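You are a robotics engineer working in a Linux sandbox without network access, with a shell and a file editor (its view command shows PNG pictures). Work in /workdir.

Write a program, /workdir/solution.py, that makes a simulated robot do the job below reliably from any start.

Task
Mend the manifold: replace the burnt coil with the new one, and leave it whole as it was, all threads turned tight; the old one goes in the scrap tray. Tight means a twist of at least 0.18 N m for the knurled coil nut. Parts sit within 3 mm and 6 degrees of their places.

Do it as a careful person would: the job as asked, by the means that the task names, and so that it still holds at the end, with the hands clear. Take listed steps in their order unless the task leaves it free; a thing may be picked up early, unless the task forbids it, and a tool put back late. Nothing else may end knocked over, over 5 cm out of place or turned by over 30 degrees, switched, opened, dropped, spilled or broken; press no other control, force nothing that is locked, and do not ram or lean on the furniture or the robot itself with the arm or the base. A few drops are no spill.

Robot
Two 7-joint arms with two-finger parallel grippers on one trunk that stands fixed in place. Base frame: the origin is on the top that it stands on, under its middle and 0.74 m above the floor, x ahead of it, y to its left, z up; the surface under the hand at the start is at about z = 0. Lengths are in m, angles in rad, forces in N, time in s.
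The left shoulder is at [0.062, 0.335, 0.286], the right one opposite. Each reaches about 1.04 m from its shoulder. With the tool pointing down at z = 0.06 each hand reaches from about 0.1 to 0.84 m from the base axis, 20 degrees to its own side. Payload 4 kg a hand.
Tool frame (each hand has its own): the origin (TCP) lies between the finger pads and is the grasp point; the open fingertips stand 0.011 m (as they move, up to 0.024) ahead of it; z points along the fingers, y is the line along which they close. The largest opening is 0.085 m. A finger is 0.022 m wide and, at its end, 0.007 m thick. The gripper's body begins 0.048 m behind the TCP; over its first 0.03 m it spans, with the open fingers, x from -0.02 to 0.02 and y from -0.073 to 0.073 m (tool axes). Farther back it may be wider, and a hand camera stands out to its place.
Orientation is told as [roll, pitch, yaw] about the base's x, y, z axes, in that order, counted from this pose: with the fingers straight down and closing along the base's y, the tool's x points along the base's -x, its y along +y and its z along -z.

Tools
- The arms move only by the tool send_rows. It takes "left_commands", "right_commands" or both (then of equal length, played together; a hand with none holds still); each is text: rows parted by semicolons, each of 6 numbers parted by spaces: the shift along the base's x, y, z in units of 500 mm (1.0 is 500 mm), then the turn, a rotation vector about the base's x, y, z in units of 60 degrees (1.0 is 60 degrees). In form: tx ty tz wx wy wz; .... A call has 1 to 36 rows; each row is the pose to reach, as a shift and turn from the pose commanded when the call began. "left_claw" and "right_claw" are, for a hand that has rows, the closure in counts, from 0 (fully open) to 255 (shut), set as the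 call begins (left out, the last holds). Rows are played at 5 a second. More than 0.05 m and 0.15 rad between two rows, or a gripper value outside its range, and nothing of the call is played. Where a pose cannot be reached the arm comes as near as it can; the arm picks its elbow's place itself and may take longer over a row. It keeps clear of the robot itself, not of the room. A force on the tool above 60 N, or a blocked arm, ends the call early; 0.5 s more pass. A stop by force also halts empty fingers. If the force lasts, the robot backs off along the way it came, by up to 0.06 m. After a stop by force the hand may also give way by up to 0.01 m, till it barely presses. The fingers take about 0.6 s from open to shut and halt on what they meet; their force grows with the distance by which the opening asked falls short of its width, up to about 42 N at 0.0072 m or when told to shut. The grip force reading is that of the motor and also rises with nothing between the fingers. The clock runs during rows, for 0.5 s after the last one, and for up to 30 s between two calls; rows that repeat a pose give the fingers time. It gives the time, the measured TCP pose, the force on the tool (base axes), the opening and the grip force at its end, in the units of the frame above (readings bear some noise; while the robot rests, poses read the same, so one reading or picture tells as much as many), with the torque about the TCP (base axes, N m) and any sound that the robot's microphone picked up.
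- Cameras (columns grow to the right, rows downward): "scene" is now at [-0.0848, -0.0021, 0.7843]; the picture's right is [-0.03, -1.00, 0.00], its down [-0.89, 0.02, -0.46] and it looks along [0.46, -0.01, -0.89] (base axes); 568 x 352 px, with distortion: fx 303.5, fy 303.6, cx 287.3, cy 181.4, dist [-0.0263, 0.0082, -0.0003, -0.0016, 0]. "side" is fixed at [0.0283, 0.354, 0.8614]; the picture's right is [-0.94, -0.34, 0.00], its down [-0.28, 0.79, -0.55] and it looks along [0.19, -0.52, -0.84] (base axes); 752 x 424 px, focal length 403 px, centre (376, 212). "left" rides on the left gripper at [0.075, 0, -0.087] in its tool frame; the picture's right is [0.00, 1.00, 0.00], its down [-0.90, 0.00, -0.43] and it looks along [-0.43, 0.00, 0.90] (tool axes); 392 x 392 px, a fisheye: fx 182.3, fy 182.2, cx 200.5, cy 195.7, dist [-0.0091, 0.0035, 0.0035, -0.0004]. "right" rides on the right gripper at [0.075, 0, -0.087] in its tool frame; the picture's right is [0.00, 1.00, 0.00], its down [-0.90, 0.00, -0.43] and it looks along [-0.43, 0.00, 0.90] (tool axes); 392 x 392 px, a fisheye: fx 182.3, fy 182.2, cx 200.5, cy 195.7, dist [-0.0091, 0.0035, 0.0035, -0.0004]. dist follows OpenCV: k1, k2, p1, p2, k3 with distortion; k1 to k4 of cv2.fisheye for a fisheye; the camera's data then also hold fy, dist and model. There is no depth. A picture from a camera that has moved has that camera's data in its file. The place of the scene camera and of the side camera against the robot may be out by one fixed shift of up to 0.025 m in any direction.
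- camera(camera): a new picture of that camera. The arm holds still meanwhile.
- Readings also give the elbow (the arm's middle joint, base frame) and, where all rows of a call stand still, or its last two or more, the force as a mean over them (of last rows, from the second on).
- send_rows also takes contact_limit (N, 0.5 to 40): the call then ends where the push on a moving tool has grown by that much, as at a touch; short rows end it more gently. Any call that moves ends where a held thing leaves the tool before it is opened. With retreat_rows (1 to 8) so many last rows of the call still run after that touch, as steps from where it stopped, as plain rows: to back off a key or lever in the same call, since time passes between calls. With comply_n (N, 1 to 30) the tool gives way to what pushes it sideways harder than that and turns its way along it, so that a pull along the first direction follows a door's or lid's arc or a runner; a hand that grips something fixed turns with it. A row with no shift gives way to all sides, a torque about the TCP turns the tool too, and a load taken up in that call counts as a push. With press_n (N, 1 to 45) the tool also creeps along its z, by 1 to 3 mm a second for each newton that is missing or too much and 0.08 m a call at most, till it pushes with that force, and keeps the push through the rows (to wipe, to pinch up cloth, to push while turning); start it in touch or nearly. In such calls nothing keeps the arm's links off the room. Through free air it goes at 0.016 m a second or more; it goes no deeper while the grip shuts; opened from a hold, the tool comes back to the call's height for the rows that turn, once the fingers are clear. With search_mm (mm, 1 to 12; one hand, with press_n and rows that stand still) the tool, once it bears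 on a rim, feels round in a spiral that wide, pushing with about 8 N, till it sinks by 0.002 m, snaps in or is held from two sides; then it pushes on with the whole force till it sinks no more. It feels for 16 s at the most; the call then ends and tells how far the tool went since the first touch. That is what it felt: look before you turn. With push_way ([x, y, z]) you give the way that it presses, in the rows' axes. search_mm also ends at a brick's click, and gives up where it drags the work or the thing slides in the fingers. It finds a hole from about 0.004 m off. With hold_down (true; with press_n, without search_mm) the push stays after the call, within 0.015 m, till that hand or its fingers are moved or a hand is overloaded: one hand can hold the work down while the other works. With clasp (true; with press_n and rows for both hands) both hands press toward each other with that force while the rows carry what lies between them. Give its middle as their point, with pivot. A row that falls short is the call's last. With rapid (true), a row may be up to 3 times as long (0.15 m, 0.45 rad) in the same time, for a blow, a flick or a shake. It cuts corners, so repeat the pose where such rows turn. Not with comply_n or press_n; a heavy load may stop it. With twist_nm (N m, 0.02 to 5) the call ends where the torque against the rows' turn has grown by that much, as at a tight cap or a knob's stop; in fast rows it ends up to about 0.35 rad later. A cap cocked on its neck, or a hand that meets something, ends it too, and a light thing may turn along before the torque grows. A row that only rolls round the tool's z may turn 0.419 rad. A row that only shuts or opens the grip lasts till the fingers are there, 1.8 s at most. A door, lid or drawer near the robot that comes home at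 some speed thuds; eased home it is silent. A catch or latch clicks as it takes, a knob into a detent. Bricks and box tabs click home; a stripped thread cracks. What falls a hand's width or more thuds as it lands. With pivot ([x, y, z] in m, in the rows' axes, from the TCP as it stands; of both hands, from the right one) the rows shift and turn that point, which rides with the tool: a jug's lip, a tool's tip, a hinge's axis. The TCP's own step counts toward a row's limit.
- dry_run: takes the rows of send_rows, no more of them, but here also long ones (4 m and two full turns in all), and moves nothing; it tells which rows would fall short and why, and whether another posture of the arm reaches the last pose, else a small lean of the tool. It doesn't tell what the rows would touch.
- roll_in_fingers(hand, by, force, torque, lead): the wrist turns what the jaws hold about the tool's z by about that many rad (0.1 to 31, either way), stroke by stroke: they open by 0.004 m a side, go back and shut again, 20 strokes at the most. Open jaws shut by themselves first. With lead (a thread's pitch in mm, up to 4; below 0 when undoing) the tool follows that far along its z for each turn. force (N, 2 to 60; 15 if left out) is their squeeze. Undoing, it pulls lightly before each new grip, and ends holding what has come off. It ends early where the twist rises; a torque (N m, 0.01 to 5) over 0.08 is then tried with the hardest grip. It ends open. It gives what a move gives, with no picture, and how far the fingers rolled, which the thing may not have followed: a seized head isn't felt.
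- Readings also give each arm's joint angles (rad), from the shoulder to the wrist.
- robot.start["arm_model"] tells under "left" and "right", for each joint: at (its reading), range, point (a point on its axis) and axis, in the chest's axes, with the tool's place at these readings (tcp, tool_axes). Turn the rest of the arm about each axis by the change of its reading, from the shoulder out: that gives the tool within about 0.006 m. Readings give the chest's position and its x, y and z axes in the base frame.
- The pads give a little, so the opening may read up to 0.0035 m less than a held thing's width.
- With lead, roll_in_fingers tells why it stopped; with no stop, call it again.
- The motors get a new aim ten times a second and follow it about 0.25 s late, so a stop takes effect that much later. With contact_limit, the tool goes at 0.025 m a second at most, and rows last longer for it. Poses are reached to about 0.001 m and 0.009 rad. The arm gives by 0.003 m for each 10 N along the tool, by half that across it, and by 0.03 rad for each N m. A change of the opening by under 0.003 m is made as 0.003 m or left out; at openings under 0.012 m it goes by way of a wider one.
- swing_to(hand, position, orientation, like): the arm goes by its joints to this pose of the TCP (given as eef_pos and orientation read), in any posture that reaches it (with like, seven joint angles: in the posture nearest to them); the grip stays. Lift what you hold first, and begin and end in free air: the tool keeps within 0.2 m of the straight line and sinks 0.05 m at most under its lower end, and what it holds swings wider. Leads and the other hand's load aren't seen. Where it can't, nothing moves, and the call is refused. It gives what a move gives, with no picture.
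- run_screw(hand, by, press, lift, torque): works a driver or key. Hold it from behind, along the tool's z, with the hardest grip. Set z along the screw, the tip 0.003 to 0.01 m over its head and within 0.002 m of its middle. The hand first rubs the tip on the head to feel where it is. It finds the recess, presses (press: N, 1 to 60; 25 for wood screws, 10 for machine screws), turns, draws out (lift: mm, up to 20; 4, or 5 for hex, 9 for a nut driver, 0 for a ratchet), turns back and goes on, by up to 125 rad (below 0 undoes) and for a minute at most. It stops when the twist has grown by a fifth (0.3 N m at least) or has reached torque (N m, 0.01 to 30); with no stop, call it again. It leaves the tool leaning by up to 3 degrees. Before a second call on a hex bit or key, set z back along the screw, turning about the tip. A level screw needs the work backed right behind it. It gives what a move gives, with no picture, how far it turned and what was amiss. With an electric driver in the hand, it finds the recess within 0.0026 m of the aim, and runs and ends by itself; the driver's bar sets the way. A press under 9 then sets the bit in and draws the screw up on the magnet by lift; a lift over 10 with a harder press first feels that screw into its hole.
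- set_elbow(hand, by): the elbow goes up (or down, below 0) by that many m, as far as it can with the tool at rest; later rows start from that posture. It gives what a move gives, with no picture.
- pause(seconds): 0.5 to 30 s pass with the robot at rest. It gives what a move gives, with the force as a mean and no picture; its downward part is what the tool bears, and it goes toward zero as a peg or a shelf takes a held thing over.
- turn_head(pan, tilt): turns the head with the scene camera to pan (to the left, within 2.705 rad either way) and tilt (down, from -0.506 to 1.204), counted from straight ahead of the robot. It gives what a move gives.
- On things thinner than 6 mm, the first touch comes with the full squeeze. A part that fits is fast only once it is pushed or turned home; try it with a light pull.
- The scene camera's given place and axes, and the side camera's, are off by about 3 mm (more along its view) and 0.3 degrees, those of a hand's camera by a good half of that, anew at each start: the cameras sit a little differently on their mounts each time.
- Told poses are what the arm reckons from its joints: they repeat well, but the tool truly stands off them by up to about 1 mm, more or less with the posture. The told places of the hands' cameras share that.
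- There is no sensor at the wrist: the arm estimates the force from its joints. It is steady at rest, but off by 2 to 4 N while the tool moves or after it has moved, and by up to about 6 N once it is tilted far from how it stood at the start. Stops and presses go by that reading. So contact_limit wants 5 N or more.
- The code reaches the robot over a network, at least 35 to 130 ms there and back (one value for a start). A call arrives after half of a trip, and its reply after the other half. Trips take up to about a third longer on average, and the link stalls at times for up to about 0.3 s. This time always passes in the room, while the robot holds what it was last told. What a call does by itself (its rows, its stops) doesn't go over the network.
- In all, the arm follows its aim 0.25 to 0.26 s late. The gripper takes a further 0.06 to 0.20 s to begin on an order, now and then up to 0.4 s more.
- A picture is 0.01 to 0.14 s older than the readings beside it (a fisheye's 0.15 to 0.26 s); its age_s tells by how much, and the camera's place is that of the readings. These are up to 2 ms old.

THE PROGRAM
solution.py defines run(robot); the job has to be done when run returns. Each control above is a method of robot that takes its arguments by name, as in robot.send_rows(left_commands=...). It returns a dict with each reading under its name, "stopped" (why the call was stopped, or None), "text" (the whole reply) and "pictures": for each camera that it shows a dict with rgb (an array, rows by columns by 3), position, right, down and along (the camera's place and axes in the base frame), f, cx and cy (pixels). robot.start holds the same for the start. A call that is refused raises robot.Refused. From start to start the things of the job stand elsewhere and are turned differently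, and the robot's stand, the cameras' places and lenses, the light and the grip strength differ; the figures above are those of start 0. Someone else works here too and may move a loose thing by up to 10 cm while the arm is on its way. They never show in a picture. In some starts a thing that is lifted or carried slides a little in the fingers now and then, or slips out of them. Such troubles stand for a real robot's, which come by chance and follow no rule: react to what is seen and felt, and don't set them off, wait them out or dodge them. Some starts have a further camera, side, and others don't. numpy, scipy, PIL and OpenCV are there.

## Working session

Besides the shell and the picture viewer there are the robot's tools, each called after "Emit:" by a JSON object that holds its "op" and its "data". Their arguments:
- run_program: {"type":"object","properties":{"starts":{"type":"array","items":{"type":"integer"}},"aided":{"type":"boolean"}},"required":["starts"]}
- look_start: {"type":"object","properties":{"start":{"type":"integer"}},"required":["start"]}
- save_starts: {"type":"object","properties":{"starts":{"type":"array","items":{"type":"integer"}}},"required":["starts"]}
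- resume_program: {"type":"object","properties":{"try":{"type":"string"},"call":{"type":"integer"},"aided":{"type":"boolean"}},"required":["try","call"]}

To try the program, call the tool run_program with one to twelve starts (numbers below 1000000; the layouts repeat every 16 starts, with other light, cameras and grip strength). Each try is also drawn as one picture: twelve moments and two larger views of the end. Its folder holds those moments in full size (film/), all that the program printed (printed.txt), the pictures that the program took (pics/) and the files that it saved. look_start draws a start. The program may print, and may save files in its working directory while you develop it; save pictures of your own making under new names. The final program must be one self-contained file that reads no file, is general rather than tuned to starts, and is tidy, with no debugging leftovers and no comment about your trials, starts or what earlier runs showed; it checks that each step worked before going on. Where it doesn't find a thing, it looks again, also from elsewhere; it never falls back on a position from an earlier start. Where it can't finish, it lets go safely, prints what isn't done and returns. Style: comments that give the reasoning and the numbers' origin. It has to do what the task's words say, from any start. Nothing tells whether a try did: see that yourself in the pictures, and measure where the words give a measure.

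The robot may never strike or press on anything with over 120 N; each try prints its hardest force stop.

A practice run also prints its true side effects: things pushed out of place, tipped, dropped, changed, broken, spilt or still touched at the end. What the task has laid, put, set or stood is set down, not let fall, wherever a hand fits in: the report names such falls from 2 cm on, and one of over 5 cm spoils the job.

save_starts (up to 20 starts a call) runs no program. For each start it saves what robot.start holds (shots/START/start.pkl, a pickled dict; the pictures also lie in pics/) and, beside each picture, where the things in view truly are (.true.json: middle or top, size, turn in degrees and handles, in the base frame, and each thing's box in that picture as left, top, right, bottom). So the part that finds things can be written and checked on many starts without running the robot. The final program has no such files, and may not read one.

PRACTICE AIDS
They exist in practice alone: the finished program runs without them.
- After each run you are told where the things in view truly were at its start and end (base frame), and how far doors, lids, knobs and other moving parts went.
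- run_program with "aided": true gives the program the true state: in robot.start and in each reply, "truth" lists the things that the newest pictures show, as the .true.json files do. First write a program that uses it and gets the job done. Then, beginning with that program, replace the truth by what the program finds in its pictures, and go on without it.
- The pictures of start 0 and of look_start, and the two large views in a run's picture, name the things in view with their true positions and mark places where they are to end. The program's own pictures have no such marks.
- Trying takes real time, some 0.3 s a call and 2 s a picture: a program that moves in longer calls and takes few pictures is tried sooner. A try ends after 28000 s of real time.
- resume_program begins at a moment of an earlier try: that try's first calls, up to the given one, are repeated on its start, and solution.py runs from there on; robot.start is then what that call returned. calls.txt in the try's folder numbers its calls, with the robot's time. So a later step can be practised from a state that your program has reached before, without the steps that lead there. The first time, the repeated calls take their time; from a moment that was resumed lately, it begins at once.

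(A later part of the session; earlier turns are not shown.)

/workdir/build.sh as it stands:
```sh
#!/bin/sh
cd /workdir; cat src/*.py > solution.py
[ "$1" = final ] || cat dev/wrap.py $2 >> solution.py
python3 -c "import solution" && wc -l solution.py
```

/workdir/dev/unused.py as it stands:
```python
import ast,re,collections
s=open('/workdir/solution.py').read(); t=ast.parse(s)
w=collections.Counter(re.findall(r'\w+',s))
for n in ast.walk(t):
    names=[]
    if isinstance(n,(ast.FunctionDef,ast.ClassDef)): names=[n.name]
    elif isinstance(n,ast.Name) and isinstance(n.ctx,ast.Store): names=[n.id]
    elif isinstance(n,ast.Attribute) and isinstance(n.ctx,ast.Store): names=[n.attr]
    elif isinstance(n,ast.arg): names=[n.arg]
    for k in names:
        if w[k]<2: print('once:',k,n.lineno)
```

```bash
cd /workdir; cat src/e_arm.py; sed -n 1,300p src/f_job.py
```

```text
# ---------------------------------------------------------------- moving


class Setback(Exception):
    """Something went wrong that a fresh look and another try may put right."""


def backed(at):
    return at @ pose(-Z * HOVER)


def line(stops, step=0.04, turn=0.13):
    """Poses along straight lines through the stops, within a row's limits (0.05 m, 0.15 rad)."""
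    poses = []
    for a, b in zip(stops, stops[1:]):
        shift, spin = b[:3, 3] - a[:3, 3], rotvec(b[:3, :3] @ a[:3, :3].T)
        count = int(np.ceil(max(norm(shift) / step, norm(spin) / turn, 1)))
        poses += [turned(shifted(a, shift * t), spin * t) for t in np.arange(1, count + 1) / count]
    return poses


class Arm:
    """One arm. Rows count from the commanded pose, which no reading tells: it is kept in `aim`."""

    # From the arm's model: upper arm, forearm, wrist joint to TCP, and the shoulder's height.
    UPPER, FORE, WRIST, SHOULDER = 0.421, 0.314, 0.31, 0.286
    # The tool's roll against the arm's plane, short of the last joint's ends.
    ROLL = (0.4, 5.9)

    def __init__(self, robot, side, readings):
        self.robot, self.side, self.readings = robot, side, readings
        self.sign = 1 if side == "left" else -1
        self.base = np.array([0.062, 0.335 * self.sign, 0.0])
        self.aim = self.at
        self.trim = np.zeros(6)  # how its camera sits on the mount, once that is `measured`
        self.measured = False
        self.parked = False
        self.hold = None
        self.snapped = False  # whether the last push fit that it heard went in ("snap"), not out ("pop")

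    def read(self, key):
        return self.readings[f"{self.side}_{key}"]

    @property
    def at(self):
        return pose(self.read("eef_pos"), Rotation.from_euler("xyz", self.read("orientation")).as_matrix() @ TOOL_DOWN)

    def call(self, name, **arguments):
        reply = getattr(self.robot, name)(**arguments)
        self.readings.update(reply)
        if sound := re.search(r"heard:.*\b(snap|pop)\b", reply["text"]):
            self.snapped = sound[1] == "snap"
        return reply

    def bearing(self, place):
        x, y, _ = np.moveaxis(place - self.base, -1, 0)
        return np.hypot(x, y), np.arctan2(y, x)

    def strain(self, place):
        """How far a place lies outside the ring that the hand reaches well, pointing down."""
        return np.maximum(0.0, abs(self.bearing(place)[0] - 0.48) - 0.22)

    def wrist(self, at):
        """The wrist's distance, bearing and height from the shoulder, and the tool's roll."""
        place = placed(at, -Z * self.WRIST)
        distance, bearing = self.bearing(place)
        return distance, bearing, place[2] - self.SHOULDER, (yaw_and_tip(at)[0] - bearing) % (2 * np.pi)

    def likely(self, at):
        """A quick first test of reach. Folded to its end, the elbow leaves the wrist 0.243 m from the shoulder."""
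        distance, _, height, roll = self.wrist(at)
        spare = 0.04 * lean(at)  # a leaning hand comes in sideways, which takes up reach
        return (0.25 + spare < np.hypot(distance, height) < self.UPPER + self.FORE - 0.01 - spare
                and self.ROLL[0] < roll < self.ROLL[1])

    def arc(self, stops):
        """Poses through the stops that go round the arm's column and keep the roll off its ends."""
        def polar(at):
            _, bearing, _, roll = self.wrist(at)
            return np.array([*self.bearing(at[:3, 3]), at[2, 3], bearing + roll, *yaw_and_tip(at)[1]])

        poses = [stops[0]]
        for a, b in itertools.pairwise(map(polar, stops)):
            count = int(np.ceil(max(norm((b - a) / [0.04, 0.08, 0.04, 0.125, 0.125, 0.125, 1]), 1)))
            for distance, bearing, height, yaw, *tip in np.linspace(a, b, count + 1)[1:]:
                poses.append(tool(self.base + distance * heading(bearing) + Z * height, yaw, tip))
        return poses

    def rows(self, poses):
        rows, last = [], np.zeros(3)
        for at in poses:
            spin = rotvec(at[:3, :3] @ self.aim[:3, :3].T)
            other = spin * (1 - 2 * np.pi / max(norm(spin), 1e-9))  # the same turn, past half a circle
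            last = min(spin, other, key=lambda v: norm(v - last))
            rows.append(" ".join(f"{v:.6f}" for v in (*(at - self.aim)[:3, 3] / 0.5, *last / np.radians(60))))
        return {f"{self.side}_commands": "; ".join(rows)}

    def reachable(self, poses):
        """How many of the poses are reached in turn, by dry run, and whether the last is out of all reach."""
        picks = np.unique(np.linspace(0, len(poses) - 1, 36).astype(int))
        text = self.robot.dry_run(**self.rows([poses[k] for k in picks]))["text"]
        short = re.search(r"row (\d+)", text)
        return picks[int(short[1]) - 1] if short else len(poses), "no clear posture" in text

    def play(self, poses, **options):
        """Follow the poses. Returns whether a touch or twist that was asked for ended that."""
        for first in range(0, len(poses), 36):
            batch = poses[first:first + 36]
            reply = self.call("send_rows", **self.rows(batch), **options)
            text = reply["text"]
            if "lies on the row's line" in text:
                way = (batch[-1] - self.aim)[:3, 3]
                self.aim = shifted(self.aim, way * ((self.at - self.aim)[:3, 3] @ way) / (way @ way))
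            elif reply["stopped"] or "out of reach" in text or "press_n" in options:
                self.aim = self.at
            else:
                self.aim = batch[-1]
            if trouble := re.search("out of reach|the held thing left the tool", text):
                raise Setback(trouble[0])
            if reply["stopped"]:
                if "asked" in reply["stopped"] or "search_mm" in options:
                    return True
                raise Setback(reply["stopped"])
        return False

    def go(self, *stops, step=0.04, **options):
        return self.play(line([self.aim, *stops], step), **options)

    def go_towards(self, goal, step=0.012, **options):
        """Go straight, as far as the arm lets the hand."""
        path = line([self.aim, goal], step)
        self.play(path[:self.reachable(path)[0]], **options)

    def rise(self, by=HOVER):
        self.go_towards(shifted(self.aim, Z * by))

    def settle(self):
        """Poses are reached to about 1 mm and 0.009 rad; more than that means `aim` has drifted."""
        goal = self.aim
        shift, turn = apart(self.at, goal)
        if shift > 0.0012 or turn > 0.012:
            self.aim = self.at
            self.go(goal)

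    def swing(self, distance, bearing):
        """Go high above the table by the joints, which also brings the elbow back to the top."""
        height = 0.42
        rise, upper, fore = height + self.WRIST - self.SHOULDER, self.UPPER, self.FORE
        elbow = np.arccos((distance ** 2 + rise ** 2 - upper ** 2 - fore ** 2) / (2 * upper * fore))
        shoulder = np.arctan2(distance, rise) - np.arctan2(fore * np.sin(elbow), upper + fore * np.cos(elbow))
        place = self.base + distance * heading(bearing) + Z * height
        reply = self.call("swing_to", hand=self.side, position=place.tolist(),
                          orientation=[0.0, 0.0, wrap(bearing + np.pi)],
                          like=[-self.sign * bearing, shoulder, 0.0, elbow, 0.0, np.pi - shoulder - elbow, 0.0])
        self.aim = self.at if reply["stopped"] else tool(place, bearing + np.pi)
        if reply["stopped"]:
            raise Setback(reply["stopped"])

    def raise_elbow(self):
        self.call("set_elbow", hand=self.side, by=0.3)

    def grip(self, opening):
        counts = int(round(np.clip(1 - opening / 0.085, 0, 1) * 255))
        self.play([self.aim] * 3, **{f"{self.side}_claw": counts})

    def look(self):
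        self.call("pause", seconds=0.7)  # pictures lag the readings, and the hand takes a moment to rest
        picture = self.robot.camera(camera=self.side)["pictures"][self.side]
        return View(picture, [(Shape(hand_solids(self.read("grip_width")), 0.05), self.at)], self.trim)

    def outline(self):
        """Points all over the hand and what it holds, in the tool's frame."""
        points = hand_outline(round(self.read("grip_width"), 3))
        return np.vstack([points, placed(self.hold.at, self.hold.part.shape.corners)]) if self.hold else points


# ---------------------------------------------------------------- the job

STEEPEST = 1.1  # a hand that leans more than this would scrape the table
SLIDE = 0.022  # the fingers reach this far down a coil, so it may slide by that much and still be held
PITCH = 1.25 * MM  # M8
THREAD = 8 * MM  # from where the nut first rests on the thread to its seat
TIGHT = 0.18  # N m
RELEASE = 0.048  # jaws this far open clear the elbow's spout
LOOSE = 0.036  # the jaws' opening between two strokes on a nut
PATIENCE = 3000  # s on the robot's clock: about four times what the job takes

# What a hand holds: the part, its pose in the tool's frame and the jaws' width on it.
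Hold = namedtuple("Hold", "part at width")


class Job:
    def __init__(self, robot):
        self.robot = robot
        readings = dict(robot.start)
        self.arms = [Arm(robot, side, readings) for side in ("left", "right")]
        self.worker = self.arms[0]  # the arm that works at the manifold
        self.manifold = Thing("manifold", manifold_solids(), "green", (STEM, 0, 108), 40)
        self.tray = Thing("scrap tray", tray_solids(), "red", (0, 0, 10), 200)
        # The elbow snaps on at 15 to 18 N; the others slide, and need just more than the force's noise.
        coil = [Span(X, (0, 0, 0), 33), Span(Y, (0, -2, 0), 38), Span(Z, (0, 0, 0), 35)]
        nut = [Span(heading(k * np.pi / 4), (0, 0, 0), 25.6) for k in range(4)] + [Span(Z, (0, 0, 0), 13)]
        elbow = [Span(X, (0, 0, 0), 15.8), Span(Z, (0, 0, -0.5), 18.5)]
        for side in (1, -1):  # a fallen one is taken by an edge or corner of the pads, 1.5 mm from its spout
            elbow += [Span(Y, (0, 0, -10.8), 15.8, [side * np.pi / 2], 0),
                      Span(Y, (side * 9.2, 0, -8.2), 15.8, [side * np.pi / 4], 0)]
        self.burnt = Part("burnt coil", coil_solids("burnt", "burnt"), "burnt", COIL_SEAT, coil, 5, 10)
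        self.coil = Part("new coil", coil_solids("steel", "black"), "black", COIL_SEAT, coil, 5, 10)
        self.nut = Part("nut", nut_solids(), "white", NUT_SEAT, nut, 4.5, 6, is_round=True)
        self.elbow = Part("elbow", elbow_solids(), "green", ELBOW_SEAT, elbow, 8, 23)
        self.parts = [self.burnt, self.coil, self.nut, self.elbow]
        self.room = Room([self.manifold, self.tray, *self.parts])
        self.close_ups = []  # the views of the thing that was found last
        self.misses = []  # arm and pose of each try to grip since the last one that worked
        self.jolted = False  # the manifold isn't fixed, so work on it may shift it by a mm or two
        self.setbacks = 0  # since the hands were last cleared

    # ------------------------------------------------------------ getting about

    def use(self, arm):
        """Have the other arm out of the way, to its own side, and this one in front."""
        for other in self.arms:
            if other is not arm and not other.parked:
                self.withdraw(other)
                other.swing(0.48, 1.6 * other.sign)
                other.parked = True
        if arm.parked:
            arm.swing(0.38, -0.9 * arm.sign)
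            arm.parked = False
        return arm

    def withdraw(self, arm):
        """Lift the hand above all that is on the table, so that it may swing."""
        distance, bearing = arm.bearing(arm.aim[:3, 3])
        roll = np.clip(arm.wrist(arm.aim)[3], 1.0, 5.3)
        if arm.aim[2, 3] < 0.38:
            place = arm.base + heading(bearing) * np.clip(distance, 0.3, 0.55) + Z * 0.39
            self.travel(arm, tool(place, bearing + roll))

    def arms_for(self, *places):
        """The arms by how well they reach the places; the working one is worth 0.06 m of stretch."""
        return sorted(self.arms, key=lambda arm: sum(map(arm.strain, places)) - 0.06 * (arm is self.worker))

    def route(self, arm, goal, *beyond):
        """A way to the goal that stays just clear of all things, or None. The arm must reach `beyond` too."""
        heights = self.room.heights(0.012, arm.hold and arm.hold.part)
        outline, start = arm.outline(), arm.aim
        margin = SLIDE + 0.003 if arm.hold else 0.012
        # Where the camera would swing into the robot, the hand turns somewhere else on its way.
        turning = [start[:3, 3] + share * (goal - start)[:3, 3] + X * ahead
                   for ahead in (0.06, 0.12, 0) for share in (0.5, 0, 1)]
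        for via in [[]] + [[pose(place, at[:3, :3]) for at in (start, goal)] for place in turning]:
            poses = arm.arc([start, *via, goal])
            lifts = ndimage.maximum_filter1d([max(0.0, margin - clearance(heights, at, outline)) for at in poses], 3)
            stops = [start, *(shifted(at, Z * lift) for at, lift in zip(poses, lifts)), goal]
            path = line([b for a, b in zip([None, *stops], stops) if a is None or max(apart(a, b)) > 1e-6] + [goal])
            tried = path + line([goal, *beyond])
            reached, hopeless = arm.reachable(tried)
            if reached == len(tried):
                return path
            if hopeless or reached >= len(path):
                return None
        return None

    def travel(self, arm, goal):
        path = self.route(arm, goal)
        if path is None:  # the elbow drifts sideways as the hand turns, which may be in the way
            arm.raise_elbow()
            path = self.route(arm, goal)
        if path is None:
            raise Setback(f"the {arm.side} hand finds no way")
        arm.play(path)

    # ------------------------------------------------------------ finding things

    def look_round(self, arm, target, count, height=0.075):
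        """Views of a place from different sides, from as near as the hand can get."""
        self.use(arm)
        if abs(arm.read("joint angles")[2]) > 0.8:
            arm.raise_elbow()
        if arm.read("grip_width") < 0.08:
            arm.grip(0.085)
        heights = self.room.heights(0.012)
        hand = Shape(hand_solids(0.085), 0.05)
        choices = []
        for offset, yaw in itertools.product(lattice(0.1, 0.05), np.arange(12) * np.pi / 6):
            at = tool(target + offset + Z * height, yaw)
            at = shifted(at, Z * max(0.0, 0.012 - clearance(heights, at, arm.outline())))
            eye = placed(at, CAMERA)
            sight = (target - eye) @ at[:3, :3] @ CAMERA_AXIS / norm(target - eye)
            hidden = hand.cast(at, eye, target + lattice(0.012, 0.024))[0].min() < 1
            if sight > 0.7 and not hidden and arm.likely(at):
                choices.append((at, eye, 12 * norm(at[:3, 3] - target) + 20 * arm.strain(at[:3, 3])))
        views = []

        def cost(choice):
            at, eye, far = choice
            sides = [(e - target)[:2] / max(norm((e - target)[:2]), 0.06) for e in (eye, *(v.eye for v in views))]
            alike = max([-0.4] + [sides[0] @ side for side in sides[1:]])
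            return far + 2 * alike + 0.15 * abs(arm.wrist(at)[3] - arm.wrist(arm.aim)[3]) - norm(sides[0])

        for _ in range(count):
            choices.sort(key=cost)
            for at, _, _ in choices[:40]:
                del choices[0]
                path = self.route(arm, at)
                if path:
                    arm.play(path)
                    views.append(arm.look())
                    break
        if not views:
            raise Setback("there is no place to look from")
        return views

    def survey(self):
        """See from above what is where, and choose the arm that is to work at the manifold."""
        for arm in self.arms:
            if not arm.parked and arm.aim[2, 3] < 0.4:
                arm.rise(0.42 - arm.aim[2, 3])
        arm = self.use(self.arms[0])
        arm.swing(0.38, -0.9 * arm.sign)
        arm.grip(0)  # shut fingers hide least
        views = []
        for y in (0.12, -0.2):
            self.travel(arm, tool((0.27, y, 0.34), np.pi))
            views.append(arm.look())
        for thing in self.room.things:
            thing.lose()
        for thing in (self.manifold, self.tray):
            self.sight(thing, views, thing.last, 0.8)
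        self.room.survey(views)
        if self.manifold.at is None:
            self.locate(self.manifold)
        for part in (self.burnt, self.nut, self.elbow):
            part.at, part.mounted, part.sure = self.seat(part), True, True
        self.coil.last = self.manifold.at[:3, 3]  # it is laid out beside it
        self.sight(self.coil, views, self.coil.last, 0.42)
        places = [self.stem()] * 3 + [thing.at[:3, 3] for thing in (self.tray, self.coil) if thing.at is not None]
        self.worker = min(self.arms, key=lambda arm: sum(map(arm.strain, places)))
        self.locate(self.manifold, self.worker)
        return True

    def sight(self, thing, views, middle, radius):
        """Take the likeliest match in distant views for the thing, and keep the next two as leads."""
        where = norm((GRID - middle)[..., :2], axis=-1) < radius
        if thing in self.parts:  # the leaflet is full of pictures of them
            where &= self.room.tall < 0.06
        thing.at, *thing.leads = thing.sightings(views, self.room.screens(thing), where)[:3] or [None]

    def guesses(self, thing):
        """Where a thing may be: where it was, then what looks like it round there, then all over the table."""
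        tried = []
        for middle in (None, thing.last * [1, 1, 0], *(np.array([0.25, y, 0.0]) for y in (0.0, 0.4, -0.4))):
            if middle is not None:
                self.sight(thing, self.look_round(self.arms_for(middle)[0], middle, 2, height=0.24), middle, 0.4)
            for guess in [thing.at, *thing.leads]:
                if guess is not None and all(apart(guess, other)[0] > 0.012 for other in tried):
                    tried += [] if thing.sure else [guess]
                    yield guess
            thing.at = None

    def locate(self, thing, with_arm=None):
        """Find a thing's exact pose, or raise a setback. Returns the close views of it.

        A camera's first close look is at the manifold or the tray, from four sides, to measure its mounting.
        """
        if thing in self.parts and self.off_stem(thing.last if thing.at is None else thing.at[:3, 3]) < 0.03:
            views = self.locate(self.manifold)
            if self.identify(thing, self.seat(thing), views):
                return views
            thing.lose()
        for guess in self.guesses(thing):
            thing.at = guess  # the hand keeps clear of it
            if thing is self.manifold:
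                target = placed(guess, np.array([-STEM, 0, 95]) * MM)
            else:
                target = guess[:3, 3]
            arm = with_arm or self.arms_for(target)[0]
            if not arm.measured and thing in self.parts:
                large = [other for other in (self.tray, self.manifold) if other.at is not None]
                self.locate(min(large, key=lambda other: arm.strain(other.at[:3, 3]), default=self.manifold), arm)
            views = self.look_round(arm, target, 2 if arm.measured else 4)
            trim = arm.trim
            if not arm.measured:
                guess, trim = thing.measure_camera(guess, views, self.room.screens(thing))
            if thing in self.parts and self.tray.at is not None and apart(self.tray.at, guess)[0] < 0.13:
                self.tray.sure = self.identify(self.tray, self.tray.at, views)  # it may have been pushed
            if self.identify(thing, guess, views):
                arm.trim, arm.measured = trim, True
                self.jolted |= thing is self.manifold and arm is not self.worker  # the arms differ by a mm or two
                return views
            print(f"The {thing.name} isn't at {guess[:2, 3].round(2)}.")
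            thing.at, thing.sure = None, False
        raise Setback(f"the {thing.name} isn't to be seen")

    def identify(self, thing, guess, views):
        """Take a thing's pose from close views, if they show it."""
        at = thing.recognise(guess, views, self.room.screens(thing))
        if at is None or thing in self.parts and self.floats(thing, at):
            return False
        thing.at, thing.last, thing.sure, thing.leads = at, at[:3, 3], True, []
        self.close_ups = views
        if thing is self.manifold:
            self.jolted = False
            for part in self.parts:  # what is on the stem has moved with it
                if part.at is not None and part.mounted:
                    part.at = shifted(part.at, (self.stem() - part.at[:3, 3]) * [1, 1, 0])
        elif thing in self.parts:
            thing.mounted = self.off_stem(at[:3, 3]) < 0.006 and at[2, 3] > 0.05
            if thing.mounted and abs(at[2, 2]) > 0.95:  # the stem holds it straight
                height = thing.seat if abs(at[2, 3] - thing.seat) < 0.002 else at[2, 3]
                thing.at = pose(self.stem() + Z * height, levelled(at)[:3, :3])
            if thing is self.elbow and abs(at[2, 2]) < 0.2:  # it has rolled onto its spout, but its body is round
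                thing.at = at = levelled(at)
            # Heights are good to 2 mm or so, so what is nearly on the ground is on it.
            above = thing.shape.foot(at) - TRAY_FLOOR * MM * self.in_tray(at)
            if above < 0.004:
                thing.at = shifted(at, -Z * above)
        return True

    def floats(self, part, at):
        """Whether a pose rests on nothing, like those that match the leaflet. The board is 8 mm thick."""
        corners = placed(at, part.shape.corners)
        on_board = part is not self.nut or self.room.heights(0.02, part)[cells(at[:3, 3])] == Room.CLUTTER
        return (corners[:, 2].min() > (0.014 if on_board else 0.005)
                and all(shape.distance(there, corners) > 0.01 for shape, there in self.room.screens(part)))

    def confirm(self, thing, view, within):
        """A last look before the hand closes in, since someone may have moved the thing meanwhile."""
        at, share = thing.match(thing.at, [view], self.room.screens(thing))
        if norm((at - thing.at)[:2, 3]) > within or share < 0.2:
            self.jolted |= thing is self.manifold
            self.tray.sure &= thing is not self.tray
            raise Setback(f"the {thing.name} isn't where it was")

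    def stem(self):
        return placed(self.manifold.at, -X * STEM * MM)

    def off_stem(self, place):
        return norm((place - self.stem())[:2])

    def seat(self, part):
        return pose(self.stem() + Z * part.seat, self.manifold.at[:3, :3])

    # ------------------------------------------------------------ handling parts

    def dip(self, at, grip, floor):
        """How far a hand that grips there must be raised to stay 1 mm above the floor."""
        return max(0.0, floor + 0.001 - placed(at, hand_outline(round(grip.width, 3)))[:, 2].min())

    def missed(self, arm, at):
        """A cost for gripping in a way that has just failed, so that the next try differs."""
        return 0.5 * sum(other is arm and apart(at, miss)[1] < 0.2 for other, miss in self.misses)

    def grips(self, arm, part, lying, grips):
        """Those of the grips that there is room for with the part lying so, with their costs."""
        for grip in grips:
            at = lying @ grip.at
            if lean(at) > STEEPEST or abs(at[2, 1]) > 0.5 or not arm.likely(at):
                continue
            dip = self.dip(at, grip, part.shape.foot(lying))
            cost = (lean(at) ** 2 + 0.3 * (not grip.home) + 0.05 * abs(arm.wrist(at)[3] - arm.wrist(arm.aim)[3])
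                    + self.missed(arm, at))
            # Next to another thing the jaws open less, or grip higher up or off the middle.
            ways = []
            sides = dict.fromkeys((0, grip.play, -grip.play))
            for gap, rise, side in itertools.product((GAP, GAP / 2), sorted({dip, dip + grip.play}), sides):
                if rise < 0.008:
                    there = shifted(at, Z * rise) @ pose(X * side)
                    way = grip._replace(at=inv(lying) @ there, gap=gap)
                    space = self.room.space(part, there, way)
                    if space > -0.002:
                        extra = 20 * (GAP - gap) + 50 * (rise + abs(side)) + 150 * max(0, 0.004 - space)
                        ways.append((cost + extra, way))
                    if space > 0.004:
                        break
```

```bash
cd /workdir; sed -n 301,720p src/f_job.py
```

```text
            yield from sorted(ways, key=lambda entry: entry[0])[:1]

    def stances(self, part, grip):
        """The ways that a part so held can be stood down, with costs: as it lies, or turned towards upright."""
        across = grip.at[:3, 1]
        # Let go on an edge, short of a quarter turn, a part settles the rest of the way. The elbow is
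        # slim, so it must be nearer upright, even if a fingertip is down before it.
        shorts, most = ((0, 0.26), 0.012) if part is self.elbow else ((0, 0.26, 0.45), 0.005)
        for quarter, short in ((0, 0), *itertools.product((1, -1), shorts)):
            rest = levelled(part.at @ pose(axes=rot(across * quarter * np.pi / 2)))
            if part in (self.coil, self.elbow) and tilt(rest) < 0.1:
                rest = self.manifold.at  # turned as it will be fitted
            elif part is not self.burnt and tilt(rest) > 0.1 and not quarter:
                rest = turned(rest, Z)  # it is no nearer upright, but lying another way it may allow other grips
            at = rest @ pose(axes=rot(-across * quarter * short))
            hand = at @ grip.at
            drop = self.dip(hand, grip, part.shape.foot(at))
            if lean(hand) < STEEPEST and drop < most:
                wrong = abs(quarter) if part is self.burnt else 2 * tilt(rest)
                yield wrong + lean(hand) ** 2 + 2 * short + 40 * drop, at[:3, :3]

    def spots(self, part, arms):
        """Bare places near the part, in good reach of these arms, away from tall things and the robot."""
        heights = self.room.heights(0.004, part)
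        free, open_ = (ndimage.distance_transform_edt(heights <= low) * CELL for low in (0, 0.06))
        cost = (norm(GRID - part.at[:3, 3], axis=-1) + 8 * (0.06 - free).clip(0) + 2 * (0.12 - open_).clip(0)
                + 3 * (0.15 - GRID[..., 0]).clip(0) + 5 * sum(arm.strain(GRID) for arm in arms))
        cost[free < 0.03] = np.inf
        spots = []
        while len(spots) < 5 and np.isfinite(cost.min()):
            spots.append(GRID[np.unravel_index(cost.argmin(), cost.shape)])
            cost[norm(GRID - spots[-1], axis=-1) < 0.05] = np.inf
        return spots

    def leads_on(self, arm, part, lying):
        """Whether a part left lying so allows its next grip: for the stem, or to turn it a quarter nearer upright."""
        def gain(grip):  # when the hand leans as far the other way, `up` is mirrored about its axis
            up, axis = lying[2, :3], grip.at[:3, 2]
            return 2 * (axis @ up) * axis[2] - 2 * up[2]

        upright = tilt(lying) < 0.1
        if part is self.burnt or upright and arm is not self.worker:
            return True
        grips = part.fitting_grips if upright else [grip for grip in part.grips if gain(grip) > 0.8]
        grips = cheapest_first(self.grips(arm, part, lying, grips))
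        return any(self.within_reach(arm, lying @ grip.at) for grip in grips[:2])

    def place_for(self, arm, part, grip, spots):
        """The best pose at one of the spots that the arm can stand the part in, or None."""
        grip = grip._replace(gap=max(GAP, RELEASE - grip.width))
        places = []
        for (cost, axes), (rank, spot), yaw in itertools.product(self.stances(part, grip), enumerate(spots), yaws(12)):
            at = pose(spot, yaw @ axes)
            places.append((cost + 0.25 * rank + 0.3 * norm(rotvec(yaw)),
                           shifted(at, Z * (spot[2] - part.shape.foot(at)))))

        def fits(at):
            hand = shifted(at @ grip.at, Z * (0.003 + self.dip(at @ grip.at, grip, part.shape.foot(at))))
            return (arm.likely(hand) and self.room.space(part, hand, grip) > 0.002
                    and self.leads_on(arm, part, levelled(at)))

        for at in itertools.islice(filter(fits, cheapest_first(places)), 20):
            if self.route(arm, shifted(at @ grip.at, Z * HOVER), shifted(at @ grip.at, -Z * 0.012)):
                return at
        return None

    def within_reach(self, arm, at):
        return self.route(arm, backed(at), at, shifted(at, Z * HOVER)) is not None

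    def pick(self, arm, part, grip):
        """Grip the part and lift it clear."""
        self.misses.append((arm, part.at @ grip.at))
        arm.grip(grip.width + grip.gap)
        self.travel(arm, backed(part.at @ grip.at))
        view = arm.look()
        self.confirm(part, view, within=0.004)
        if not part.mounted:
            at = fit(part.shape, part.at, [*self.close_ups, view], LEVEL, self.room.screens(part))
            part.at = shifted(at, Z * (part.at - at)[2, 3])
        self.jolted |= part.mounted
        part.home = False
        if arm.go(part.at @ grip.at, contact_limit=10):
            raise Setback(f"the fingers met something on their way round the {part.name}")
        arm.settle()
        # The jaws centre the part between them; across that, it stays where it is.
        held = shifted(inv(grip.at), placed(inv(arm.at), arm.aim[:3, 3]) * [1, 0, 1])
        if part is self.nut and part.mounted:
            self.unscrew(arm)
        else:
            arm.grip(0)
        width = arm.read("grip_width")
        if abs(width - grip.width) > (0.003 if grip.home else 0.008):
            raise Setback(f"the jaws read {width} m on the {part.name}")
        arm.hold = Hold(part, held, width)
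        self.lift(arm)
        self.misses = []

    def lift(self, arm):
        """Raise what is held off the ground, or off the stem."""
        part, start = arm.hold.part, arm.aim
        part.at = arm.at @ arm.hold.at
        rise = STEM_TOP * MM + 0.008 - part.shape.foot(part.at) if self.off_stem(part.at[:3, 3]) < 0.01 else 0.0
        if arm.go(shifted(start, Z * max(rise, 0.012)), step=0.005, contact_limit=1.5 * part.push):
            arm.go(start, step=0.005, contact_limit=10)
            self.let_go(arm)
            raise Setback(f"the {part.name} doesn't come free")
        part.at, part.mounted = arm.at @ arm.hold.at, False

    def let_go(self, arm):
        opening = arm.read("grip_width") + GAP
        if arm.hold:
            part = arm.hold.part
            part.at = arm.at @ arm.hold.at
            part.mounted = self.off_stem(part.at[:3, 3]) < 0.006
            arm.hold, opening = None, max(opening, RELEASE)
        arm.grip(opening)
        arm.rise()

    def put(self, arm, place):
        """Lower what is held until it touches down, and let go."""
        part, goal = arm.hold.part, place @ inv(arm.hold.at)
        self.travel(arm, shifted(goal, Z * HOVER))
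        part.at = arm.at @ arm.hold.at
        if self.in_tray(place):
            self.confirm(self.tray, arm.look(), within=0.008)
        if arm.go(shifted(goal, Z * (SLIDE + 0.003)), contact_limit=8):
            self.room.bare[norm(GRID - place[:3, 3] * [1, 1, 0], axis=-1) < 0.05] = False
            raise Setback(f"something is in the way of the {part.name}")
        if not arm.go(shifted(goal, -Z * 0.012), step=0.002, contact_limit=6):
            raise Setback(f"the {part.name} found no ground")
        self.let_go(arm)
        part.at, part.home = levelled(place), part is self.burnt and self.in_tray(place)

    def shift(self, part, next_arm, spots=()):
        """Move a part to one of the spots or, failing that, to a bare place in reach of the next arm."""
        arms = [self.worker] if part.mounted else self.arms_for(part.at[:3, 3], *spots[:1])
        plans = [(arm, spots) for arm in arms if any(arm.strain(spot) < 0.1 for spot in spots)]
        for arm, spots in plans + [(arm, self.spots(part, [arm, next_arm])) for arm in arms]:
            grips = [(cost + min((stance for stance, _ in self.stances(part, grip)), default=9), grip)
                     for cost, grip in self.grips(arm, part, part.at, part.home_grips if part.mounted else part.grips)]
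            for grip in cheapest_first(grips)[:30]:
                if self.within_reach(self.use(arm), part.at @ grip.at):
                    place = self.place_for(arm, part, grip, spots)
                    if place is not None:
                        self.pick(arm, part, grip)
                        # Unscrewing leaves the hand turned another way.
                        better = self.place_for(arm, part, grip, spots) if part.round else None
                        return self.put(arm, place if better is None else better)
        raise Setback(f"no hand can get at the {part.name}")

    def recover(self):
        """After a setback: stand down what is still held, and get the fingers clear."""
        for arm in (arm for arm in self.arms if not arm.parked):
            hold, width = arm.hold, arm.read("grip_width")
            if hold and (width < hold.width - 0.005 or "left the tool" in arm.readings["text"]):
                print(f"The {hold.part.name} has slipped out of the fingers.")
                hold.part.at, hold.part.mounted = arm.at @ hold.at, False
                hold.part.lose()
                arm.hold, self.jolted = None, True
                self.let_go(arm)  # the jaws may have shut on the stem
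            elif hold and self.setbacks > 3:  # no good place was to be had, so it goes straight down
                arm.go_towards(shifted(arm.aim, -Z * arm.aim[2, 3]), step=0.004, contact_limit=6)
                self.let_go(arm)
            elif hold:
                self.lift(arm)
                place = self.place_for(arm, hold.part, Grip(inv(hold.at), width), self.spots(hold.part, [arm]))
                if place is None:
                    raise Setback(f"there is no place for the {hold.part.name}")
                self.put(arm, place)
            elif arm.aim[2, 3] < 0.16:
                self.let_go(arm)
            if lean(arm.aim) > 0.1:  # a leaning hand may leave the arm with little room to move
                arm.go_towards(tool(arm.aim[:3, 3] + Z * 0.06, yaw_and_tip(arm.aim)[0]))
        self.setbacks = 0

    # ------------------------------------------------------------ the nut

    def sweep(self, arm):
        """How far the hand can turn where it is, clockwise and anticlockwise from above."""
        roll, limits = arm.wrist(arm.aim)[3], []
        for end in arm.ROLL:
            angles = np.linspace(0, end - roll, 30)
            reached, _ = arm.reachable([turned(arm.aim, Z * angle) for angle in angles])
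            limits.append(angles[-1] if reached == len(angles) else angles[max(0, reached - 3)])
        if limits[1] - limits[0] < 1:
            raise Setback("the hand has no room to turn")
        return limits

    def turn(self, arm, start, angle, height, rate, **options):
        """Turn the hand about the stem to that angle from `start`, rising or sinking to that height."""
        def angle_of(at):
            return arm.wrist(at)[3] - arm.wrist(start)[3]

        before = np.array([angle_of(arm.aim), arm.aim[2, 3]])
        count = max(1, int(np.ceil(abs(angle - before[0]) / rate)))
        stopped = arm.play([pose((*start[:2, 3], z), rot(Z * a) @ start[:3, :3])
                            for a, z in np.linspace(before, (angle, height), count + 1)], **options)
        return angle_of(arm.aim), stopped

    def unscrew(self, arm):
        """Undo the nut stroke by stroke, following the thread. Ends holding it, free on the thread's end."""
        start = arm.aim
        low, high = self.sweep(arm)
        height = start[2, 3]
        top = max(height, height - self.nut.at[2, 3] + self.nut.seat + THREAD)
        left = 2 * np.pi * (THREAD / PITCH + 0.4)
        while left > 0:
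            arm.grip(LOOSE)
            self.turn(arm, start, low, height, 0.38)
            arm.settle()
            arm.grip(0)
            stroke = min(high - low, left)
            height = min(top, height + stroke / (2 * np.pi) * PITCH)
            self.turn(arm, start, low + stroke, height, 0.28)
            left -= stroke

    def try_twist(self, arm, axis, by):
        """Turn a gripped nut on by that angle and let it go. Returns the twist that it bore.

        The torque reading wanders with the posture, but not while the arm rests, so what it loses as
        the jaws open is that twist. The pads slip at 0.25 to 0.4 N m, which spares the thread.
        """
        arm.play([swung(arm.aim, axis, -angle) for angle in np.linspace(0, by, 5)[1:]])
        loaded = arm.read("torque")[2]
        arm.grip(LOOSE)
        return loaded - arm.read("torque")[2]

    def tighten(self, arm, start):
        """Run the nut down from the thread's end, where `start` grips it, until its twist counts as tight."""
        arm.grip(LOOSE)  # it settles square on the thread, however it sat in the fingers
        arm.go(start)
        low, high = self.sweep(arm)
        turns, twists = 0.0, [0.0]

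        def height(turns):
            return start[2, 3] - min(turns * PITCH, THREAD - 0.001)

        while turns < THREAD / PITCH + 3:
            angle, _ = self.turn(arm, start, high, height(turns), 0.38)
            arm.settle()
            arm.grip(0)
            end = low + 0.3
            if not turns:  # a light push starts the thread
                reached, _ = self.turn(arm, start, end, height(0), 0.14, press_n=4, twist_nm=0.3)
            else:
                reached, _ = self.turn(arm, start, end, height(turns + (angle - end) / (2 * np.pi)), 0.2, twist_nm=0.3)
            twists.append(self.try_twist(arm, start[:3, 3], 0.25))
            turns += (angle - reached + 0.25) / (2 * np.pi)
            # One such measure may be 0.1 N m off, so it takes two in a row.
            if min(twists[-2:]) > TIGHT and turns > THREAD / PITCH - 1.5:
                print(f"The nut is home after {turns:.1f} turns and bears {twists[-2]:.2f}, then {twists[-1]:.2f} N m.")
                return
        raise Setback("the nut doesn't come tight")

    # ------------------------------------------------------------ the steps
    # Each looks first, returns True if it finds its work done, and otherwise does the next bit of it.

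    def take_off(self, part):
        self.locate(part)
        if part.mounted:
            self.shift(part, self.worker)
        return True

    def in_tray(self, at):
        return self.tray.at is not None and all(abs(placed(inv(self.tray.at), at[:3, 3])) < (0.055, 0.045, 0.034))

    def scrap(self):
        if not self.tray.sure:
            self.locate(self.tray)
        self.locate(self.burnt)
        if self.burnt.home and self.in_tray(self.burnt.at):
            return self.tray.sure
        spots = sorted((lattice(1, 1) * [25, 15, 0] + Z * TRAY_FLOOR) * MM, key=norm)
        self.shift(self.burnt, self.arms_for(self.tray.at[:3, 3])[0], placed(self.tray.at, np.array(spots)))
        return False

    def refit(self, part):
        if self.jolted and not part.mounted:
            self.locate(self.manifold)
        self.locate(part)
        if part.home and part.mounted:
            shift, turn = apart(part.at, self.seat(part))
            if shift < 0.002 and (part.round or turn < np.radians(4.5)):
                return True
        if part.mounted or not self.mount(part):
            self.shift(part, self.worker)
        return False

    def mount(self, part):
        """Bring a loose part home on the stem. Returns False if it doesn't lie right for that."""
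        arm = self.worker
        if self.arms_for(part.at[:3, 3])[0] is not arm:  # only its own camera places a part well enough
            return False
        clear = STEM_TOP * MM + part.half - part.seat + SLIDE + 0.003  # this far above its seat it clears the stem

        def goal_for(held):
            goals = [self.seat(part) @ pose(axes=yaw) @ inv(held) for yaw in yaws(8 if part.round else 1)]
            for goal in sorted(filter(arm.likely, goals), key=lambda at: -arm.wrist(at)[3]):
                if lean(goal) < STEEPEST and self.route(self.use(arm), shifted(goal, Z * clear), goal):
                    return goal
            return None

        if not part.round:
            part.fitting_grips = [grip for grip in part.home_grips if goal_for(inv(grip.at)) is not None]
            if not part.fitting_grips:
                part.fitting_grips = part.home_grips
                raise Setback("the hand finds no way to the stem")
        grips = cheapest_first(self.grips(arm, part, part.at, part.fitting_grips)) if tilt(part.at) < 0.05 else []
        grip = next((grip for grip in grips if self.within_reach(self.use(arm), part.at @ grip.at)), None)
        if grip is None:
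            return False
        self.pick(arm, part, grip)
        goal = goal_for(arm.hold.at)
        if goal is None:
            raise Setback("the hand finds no way to the stem")
        self.travel(arm, shifted(goal, Z * clear))
        part.at = arm.at @ arm.hold.at
        self.confirm(self.manifold, arm.look(), within=0.002)
        arm.settle()
        self.jolted, arm.snapped = True, False
        rest = shifted(goal, Z * THREAD * part.round)
        if not arm.go(shifted(rest, -Z * 0.007), step=0.002, contact_limit=part.push) and part.round:
            arm.hold = arm.hold._replace(at=arm.hold.at @ FLIPS[0])
            raise Setback("the nut passes the thread, so it is upside down")
        # A part that catches stops 8 mm or more too high. So may a coil that has slid in the fingers:
        # if feeling round takes that no further, the next look tells which it is.
        for attempt in range(4):
            allowed = SLIDE if attempt and part is self.coil else 0.006
            if arm.snapped if part is self.elbow else arm.at[2, 3] - rest[2, 3] < allowed:
                break
            if attempt == 3:
                raise Setback(f"the {part.name} doesn't go down the stem")
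            arm.play([arm.aim] * 3, press_n=max(part.push, 8), search_mm=3)
        if part.round:
            arm.hold, part.at, part.mounted = None, self.seat(part), True
            self.tighten(arm, pose((*self.stem()[:2], rest[2, 3]), levelled(rest)[:3, :3]))
        self.let_go(arm)
        part.home = arm.snapped or part is not self.elbow
        return True

    def try_other_nut(self):
        """All threads are to be tight, so the blue coil's nut gets a stroke too, of 0.4 rad.

        Its elbow stays on: the jaws straddle that, and its spout leaves them 0.6 rad of play either way.
        """
        self.locate(self.manifold)
        nut = self.manifold.at @ pose(np.array([STEM, 0, NUT_SEAT]) * MM)
        axis, choices = nut[:3, 3], []
        for arm, grip in itertools.product(self.arms, self.nut.grips):
            at = shifted(nut @ grip.at, Z * self.dip(nut @ grip.at, grip, self.nut.shape.foot(nut)))
            ends = [swung(at, axis, angle) for angle in (0.2, -0.2)]
            if (abs(grip.at[0, 1]) > 0.99 and lean(at) < 0.6
                    and all(arm.likely(end) and self.room.space(self.manifold, end, grip) > 0 for end in ends)):
                choices.append((lean(at) + 0.2 * arm.parked + self.missed(arm, ends[0]), (arm, *ends)))
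        for arm, start, end in cheapest_first(choices):
            if self.route(self.use(arm), backed(start), start, end):
                self.misses.append((arm, start))
                arm.grip(LOOSE)
                self.travel(arm, backed(start))
                self.confirm(self.manifold, arm.look(), within=0.005)
                if arm.go(start, contact_limit=10):
                    raise Setback("the fingers met something on their way round the other nut")
                arm.settle()
                arm.grip(0)
                twist = self.try_twist(arm, axis, 0.4)
                print(f"The other nut bears {twist:.2f} N m.")
                arm.rise()
                self.misses = []
                return twist > TIGHT
        raise Setback("no hand can get at the other nut")

    def finish(self):
        for arm in self.arms:
            if not arm.parked:
                self.withdraw(arm)
        return True

    def run(self):
        steps = [("finding the things", self.survey),
                 ("taking off the elbow", lambda: self.take_off(self.elbow)),
                 ("taking off the nut", lambda: self.take_off(self.nut)),
                 ("putting the burnt coil in the scrap tray", self.scrap),
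                 ("fitting the new coil", lambda: self.refit(self.coil)),
                 ("fitting and tightening the nut", lambda: self.refit(self.nut)),
                 ("fitting the elbow", lambda: self.refit(self.elbow)),
                 ("tightening the other nut", self.try_other_nut),
                 ("seeing that the burnt coil is still in the tray", self.scrap)]
        undone, stuck = [], False
        for name, step in steps:
            if stuck or not self.insist(step, PATIENCE):
                undone.append(name)
                # Each step builds on the one before, save those away from the stem.
                stuck = stuck or step not in (self.scrap, self.try_other_nut) or self.burnt.mounted
        self.insist(self.finish, np.inf)
        print("Not done: " + "; ".join(undone) if undone else "The manifold is mended.")

    def insist(self, step, until):
        for _ in range(12):
            if self.worker.readings["clock"] > until:
                break
            try:
                if self.setbacks:
                    self.recover()
                if step():
                    return True
            except (Setback, self.robot.Refused) as trouble:
                print(f"Setback: {trouble}")
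                self.setbacks += 1
        return False


def run(robot):
    Job(robot).run()
```

```bash
cd /workdir; cat dev/o.sh; ls runs/035_start214; cat runs/035_start214/printed.txt | cut -c1-200 | head -60; awk 'length>120' src/*.py; python3 dev/unused.py
```

```text
#!/bin/sh
# usage: o.sh run from to  -> traced lines without moves and dry runs
awk -v a=${2:-0} -v b=${3:-99999} '{n=substr($1,2)+0; if(substr($1,1,1)!="#"||(n>=a&&n<=b))print}' runs/$1/out.txt | grep -v '^#[0-9]* t[0-9]*    \(send\|swing\|set_e\|dry\)' | grep -v 'look_round\|locate manifold$' | sed 's/  */ /g; s/ tilt 0.0>/>/g' | cut -c1-${4:-170}
calls.txt
film
film.png
log.pkl
out.txt
pics
printed.txt
shots.pkl
solution.py
#39 Setback: the held thing left the tool
#39 The elbow has slipped out of the fingers.
#237 The nut is home after 6.2 turns and bears 0.61, then 0.20 N m.
#328 The other nut bears 0.14 N m.
#344 The other nut bears 0.45 N m.
#353 The manifold is mended.
once: __getattr__ 1634
```

```bash
cd /workdir; for r in runs/035_*; do echo "== $r: $(tail -1 $r/calls.txt | cut -c1-60)  dry: $(grep -c dry_run $r/calls.txt)"; grep -hE "Setback|slipped|isn't|bears|Not done|mended" $r/out.txt $r/printed.txt 2>/dev/null | cut -c1-140 | awk '!s[$0]++'; done
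```

```text
== runs/035_start201: 528 895.2 s send_rows  dry: 151
#314 t768 PRINT The nut is home after 6.2 turns and bears 0.47, then 0.20 N m.
#342 t822    send_ l 3 {'press_n': 23, 'search_mm': 3} [0.2105, -0.3103, 0.1199] [0.04, 0.01, -2.96] F [2.5, -2.7, 1.2] Tz 0.03 w 0.0161 q3 
#368 t879 PRINT The other nut bears 0.40 N m.
#377 t895 PRINT The manifold is mended.
#314 The nut is home after 6.2 turns and bears 0.47, then 0.20 N m.
#368 The other nut bears 0.40 N m.
#377 The manifold is mended.
== runs/035_start208: 988 950.9 s send_rows  dry: 603
#322 t824 PRINT The nut is home after 6.2 turns and bears 0.41, then 0.37 N m.
#374 t910 PRINT The other nut bears 0.42 N m.
#385 t951 PRINT The manifold is mended.
#322 The nut is home after 6.2 turns and bears 0.41, then 0.37 N m.
#374 The other nut bears 0.42 N m.
#385 The manifold is mended.
== runs/035_start210: 416 791.7 s send_rows  dry: 96
#257 t657 PRINT The nut is home after 6.1 turns and bears 0.35, then 0.52 N m.
#286 t712    send_ l 3 {'press_n': 23, 'search_mm': 3} [0.2216, -0.2709, 0.1199] [-0.03, -0.0, 0.35] F [0.0, 0.4, 1.2] Tz 0.13 w 0.0161 q3 -
#309 t753 PRINT The other nut bears 0.37 N m.
#320 t792 PRINT The manifold is mended.
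#257 The nut is home after 6.1 turns and bears 0.35, then 0.52 N m.
#309 The other nut bears 0.37 N m.
#320 The manifold is mended.
== runs/035_start211: 459 744.0 s send_rows  dry: 126
#274 t646 PRINT The nut is home after 6.2 turns and bears 0.52, then 0.23 N m.
#324 t727 PRINT The other nut bears 0.30 N m.
#333 t744 PRINT The manifold is mended.
#274 The nut is home after 6.2 turns and bears 0.52, then 0.23 N m.
#324 The other nut bears 0.30 N m.
#333 The manifold is mended.
== runs/035_start212: 446 775.5 s send_rows  dry: 109
#148 t362 PRINT Setback: the held thing left the tool
#148 t362 PRINT The new coil has slipped out of the fingers.
#276 t668 PRINT The nut is home after 6.2 turns and bears 0.41, then 0.21 N m.
#305 t722    send_ r 3 {'press_n': 23, 'search_mm': 3} [0.2761, 0.1214, 0.1197] [0.0, 0.0, 2.86] F [1.3, -1.2, -0.2] Tz 0.15 w 0.016 q3 0.6 
#328 t761 PRINT The other nut bears 0.48 N m.
#337 t776 PRINT The manifold is mended.
#148 Setback: the held thing left the tool
#148 The new coil has slipped out of the fingers.
#276 The nut is home after 6.2 turns and bears 0.41, then 0.21 N m.
#328 The other nut bears 0.48 N m.
#337 The manifold is mended.
== runs/035_start213: 542 1029.5 s send_rows  dry: 135
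#90 t241 PRINT Setback: the held thing left the tool
#90 t241 PRINT The nut has slipped out of the fingers.
#137 t366 PRINT Setback: the held thing left the tool
#137 t366 PRINT The burnt coil has slipped out of the fingers.
#176 t456 PRINT Setback: the held thing left the tool
#176 t456 PRINT The burnt coil has slipped out of the fingers.
#205 t553 PRINT Setback: the held thing left the tool
#205 t553 PRINT The burnt coil has slipped out of the fingers.
#345 t904 PRINT The nut is home after 6.1 turns and bears 0.34, then 0.43 N m.
#373 t959    send_ r 3 {'press_n': 23, 'search_mm': 3} [0.2766, 0.1098, 0.1196] [0.01, 0.0, 2.76] F [-0.7, 0.2, 0.6] Tz -0.06 w 0.016 q3 0.7
#396 t994 PRINT The other nut bears 0.56 N m.
#407 t1030 PRINT The manifold is mended.
#90 Setback: the held thing left the tool
#90 The nut has slipped out of the fingers.
#137 Setback: the held thing left the tool
#137 The burnt coil has slipped out of the fingers.
#176 Setback: the held thing left the tool
#176 The burnt coil has slipped out of the fingers.
#205 Setback: the held thing left the tool
#205 The burnt coil has slipped out of the fingers.
#345 The nut is home after 6.1 turns and bears 0.34, then 0.43 N m.
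#396 The other nut bears 0.56 N m.
#407 The manifold is mended.
== runs/035_start214: 470 786.8 s send_rows  dry: 117
#39 t92 PRINT Setback: the held thing left the tool
#39 t92 PRINT The elbow has slipped out of the fingers.
#237 t567 PRINT The nut is home after 6.2 turns and bears 0.61, then 0.20 N m.
#305 t704    send_ l 3 {'press_n': 23, 'search_mm': 3} [0.2589, 0.0152, 0.1193] [-0.02, -0.01, 0.11] F [1.8, -1.3, 1.3] Tz 0.08 w 0.0159 q3 
#328 t742 PRINT The other nut bears 0.14 N m.
#344 t770 PRINT The other nut bears 0.45 N m.
#353 t787 PRINT The manifold is mended.
#39 Setback: the held thing left the tool
#39 The elbow has slipped out of the fingers.
#237 The nut is home after 6.2 turns and bears 0.61, then 0.20 N m.
#328 The other nut bears 0.14 N m.
#344 The other nut bears 0.45 N m.
#353 The manifold is mended.
== runs/035_start215: 515 968.4 s send_rows  dry: 122
#160 t400 PRINT Setback: the burnt coil isn't where it was
#171 t430 PRINT The burnt coil isn't at [ 0.33 -0.26].
#329 t841 PRINT The nut is home after 6.1 turns and bears 0.36, then 0.35 N m.
#358 t892    send_ l 3 {'press_n': 23, 'search_mm': 3} [0.2043, -0.2949, 0.119] [0.04, -0.03, -2.51] F [2.7, -2.4, 1.0] Tz -0.02 w 0.0164 q3
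#384 t950 PRINT The other nut bears 0.43 N m.
#393 t968 PRINT The manifold is mended.
#160 Setback: the burnt coil isn't where it was
#171 The burnt coil isn't at [ 0.33 -0.26].
#329 The nut is home after 6.1 turns and bears 0.36, then 0.35 N m.
#384 The other nut bears 0.43 N m.
#393 The manifold is mended.
== runs/035_start217: 527 937.6 s send_rows  dry: 151
#313 t792 PRINT The nut is home after 6.2 turns and bears 0.33, then 0.36 N m.
#341 t844    send_ l 3 {'press_n': 23, 'search_mm': 3} [0.2111, -0.3106, 0.1196] [0.01, 0.01, -2.96] F [0.0, 1.5, 3.1] Tz -0.17 w 0.0159 q3 
#367 t906 PRINT The other nut bears 0.51 N m.
#376 t938 PRINT The manifold is mended.
#313 The nut is home after 6.2 turns and bears 0.33, then 0.36 N m.
#367 The other nut bears 0.51 N m.
#376 The manifold is mended.
== runs/035_start224: 543 948.6 s send_rows  dry: 171
#146 t379 PRINT Setback: the burnt coil isn't where it was
#157 t408 PRINT The burnt coil isn't at [0.32 0.17].
#309 t820 PRINT The nut is home after 6.2 turns and bears 0.30, then 0.56 N m.
#361 t904 PRINT The other nut bears 0.31 N m.
#372 t949 PRINT The manifold is mended.
#146 Setback: the burnt coil isn't where it was
#157 The burnt coil isn't at [0.32 0.17].
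#309 The nut is home after 6.2 turns and bears 0.30, then 0.56 N m.
#361 The other nut bears 0.31 N m.
#372 The manifold is mended.
```

```bash
cd /workdir; rm -rf src_v6; cp -r src src_v6; ./build.sh final; grep -nE "open\(|pickle|truth|start [0-9]|trial|debug|TODO" solution.py
```

```text
1621 solution.py
```

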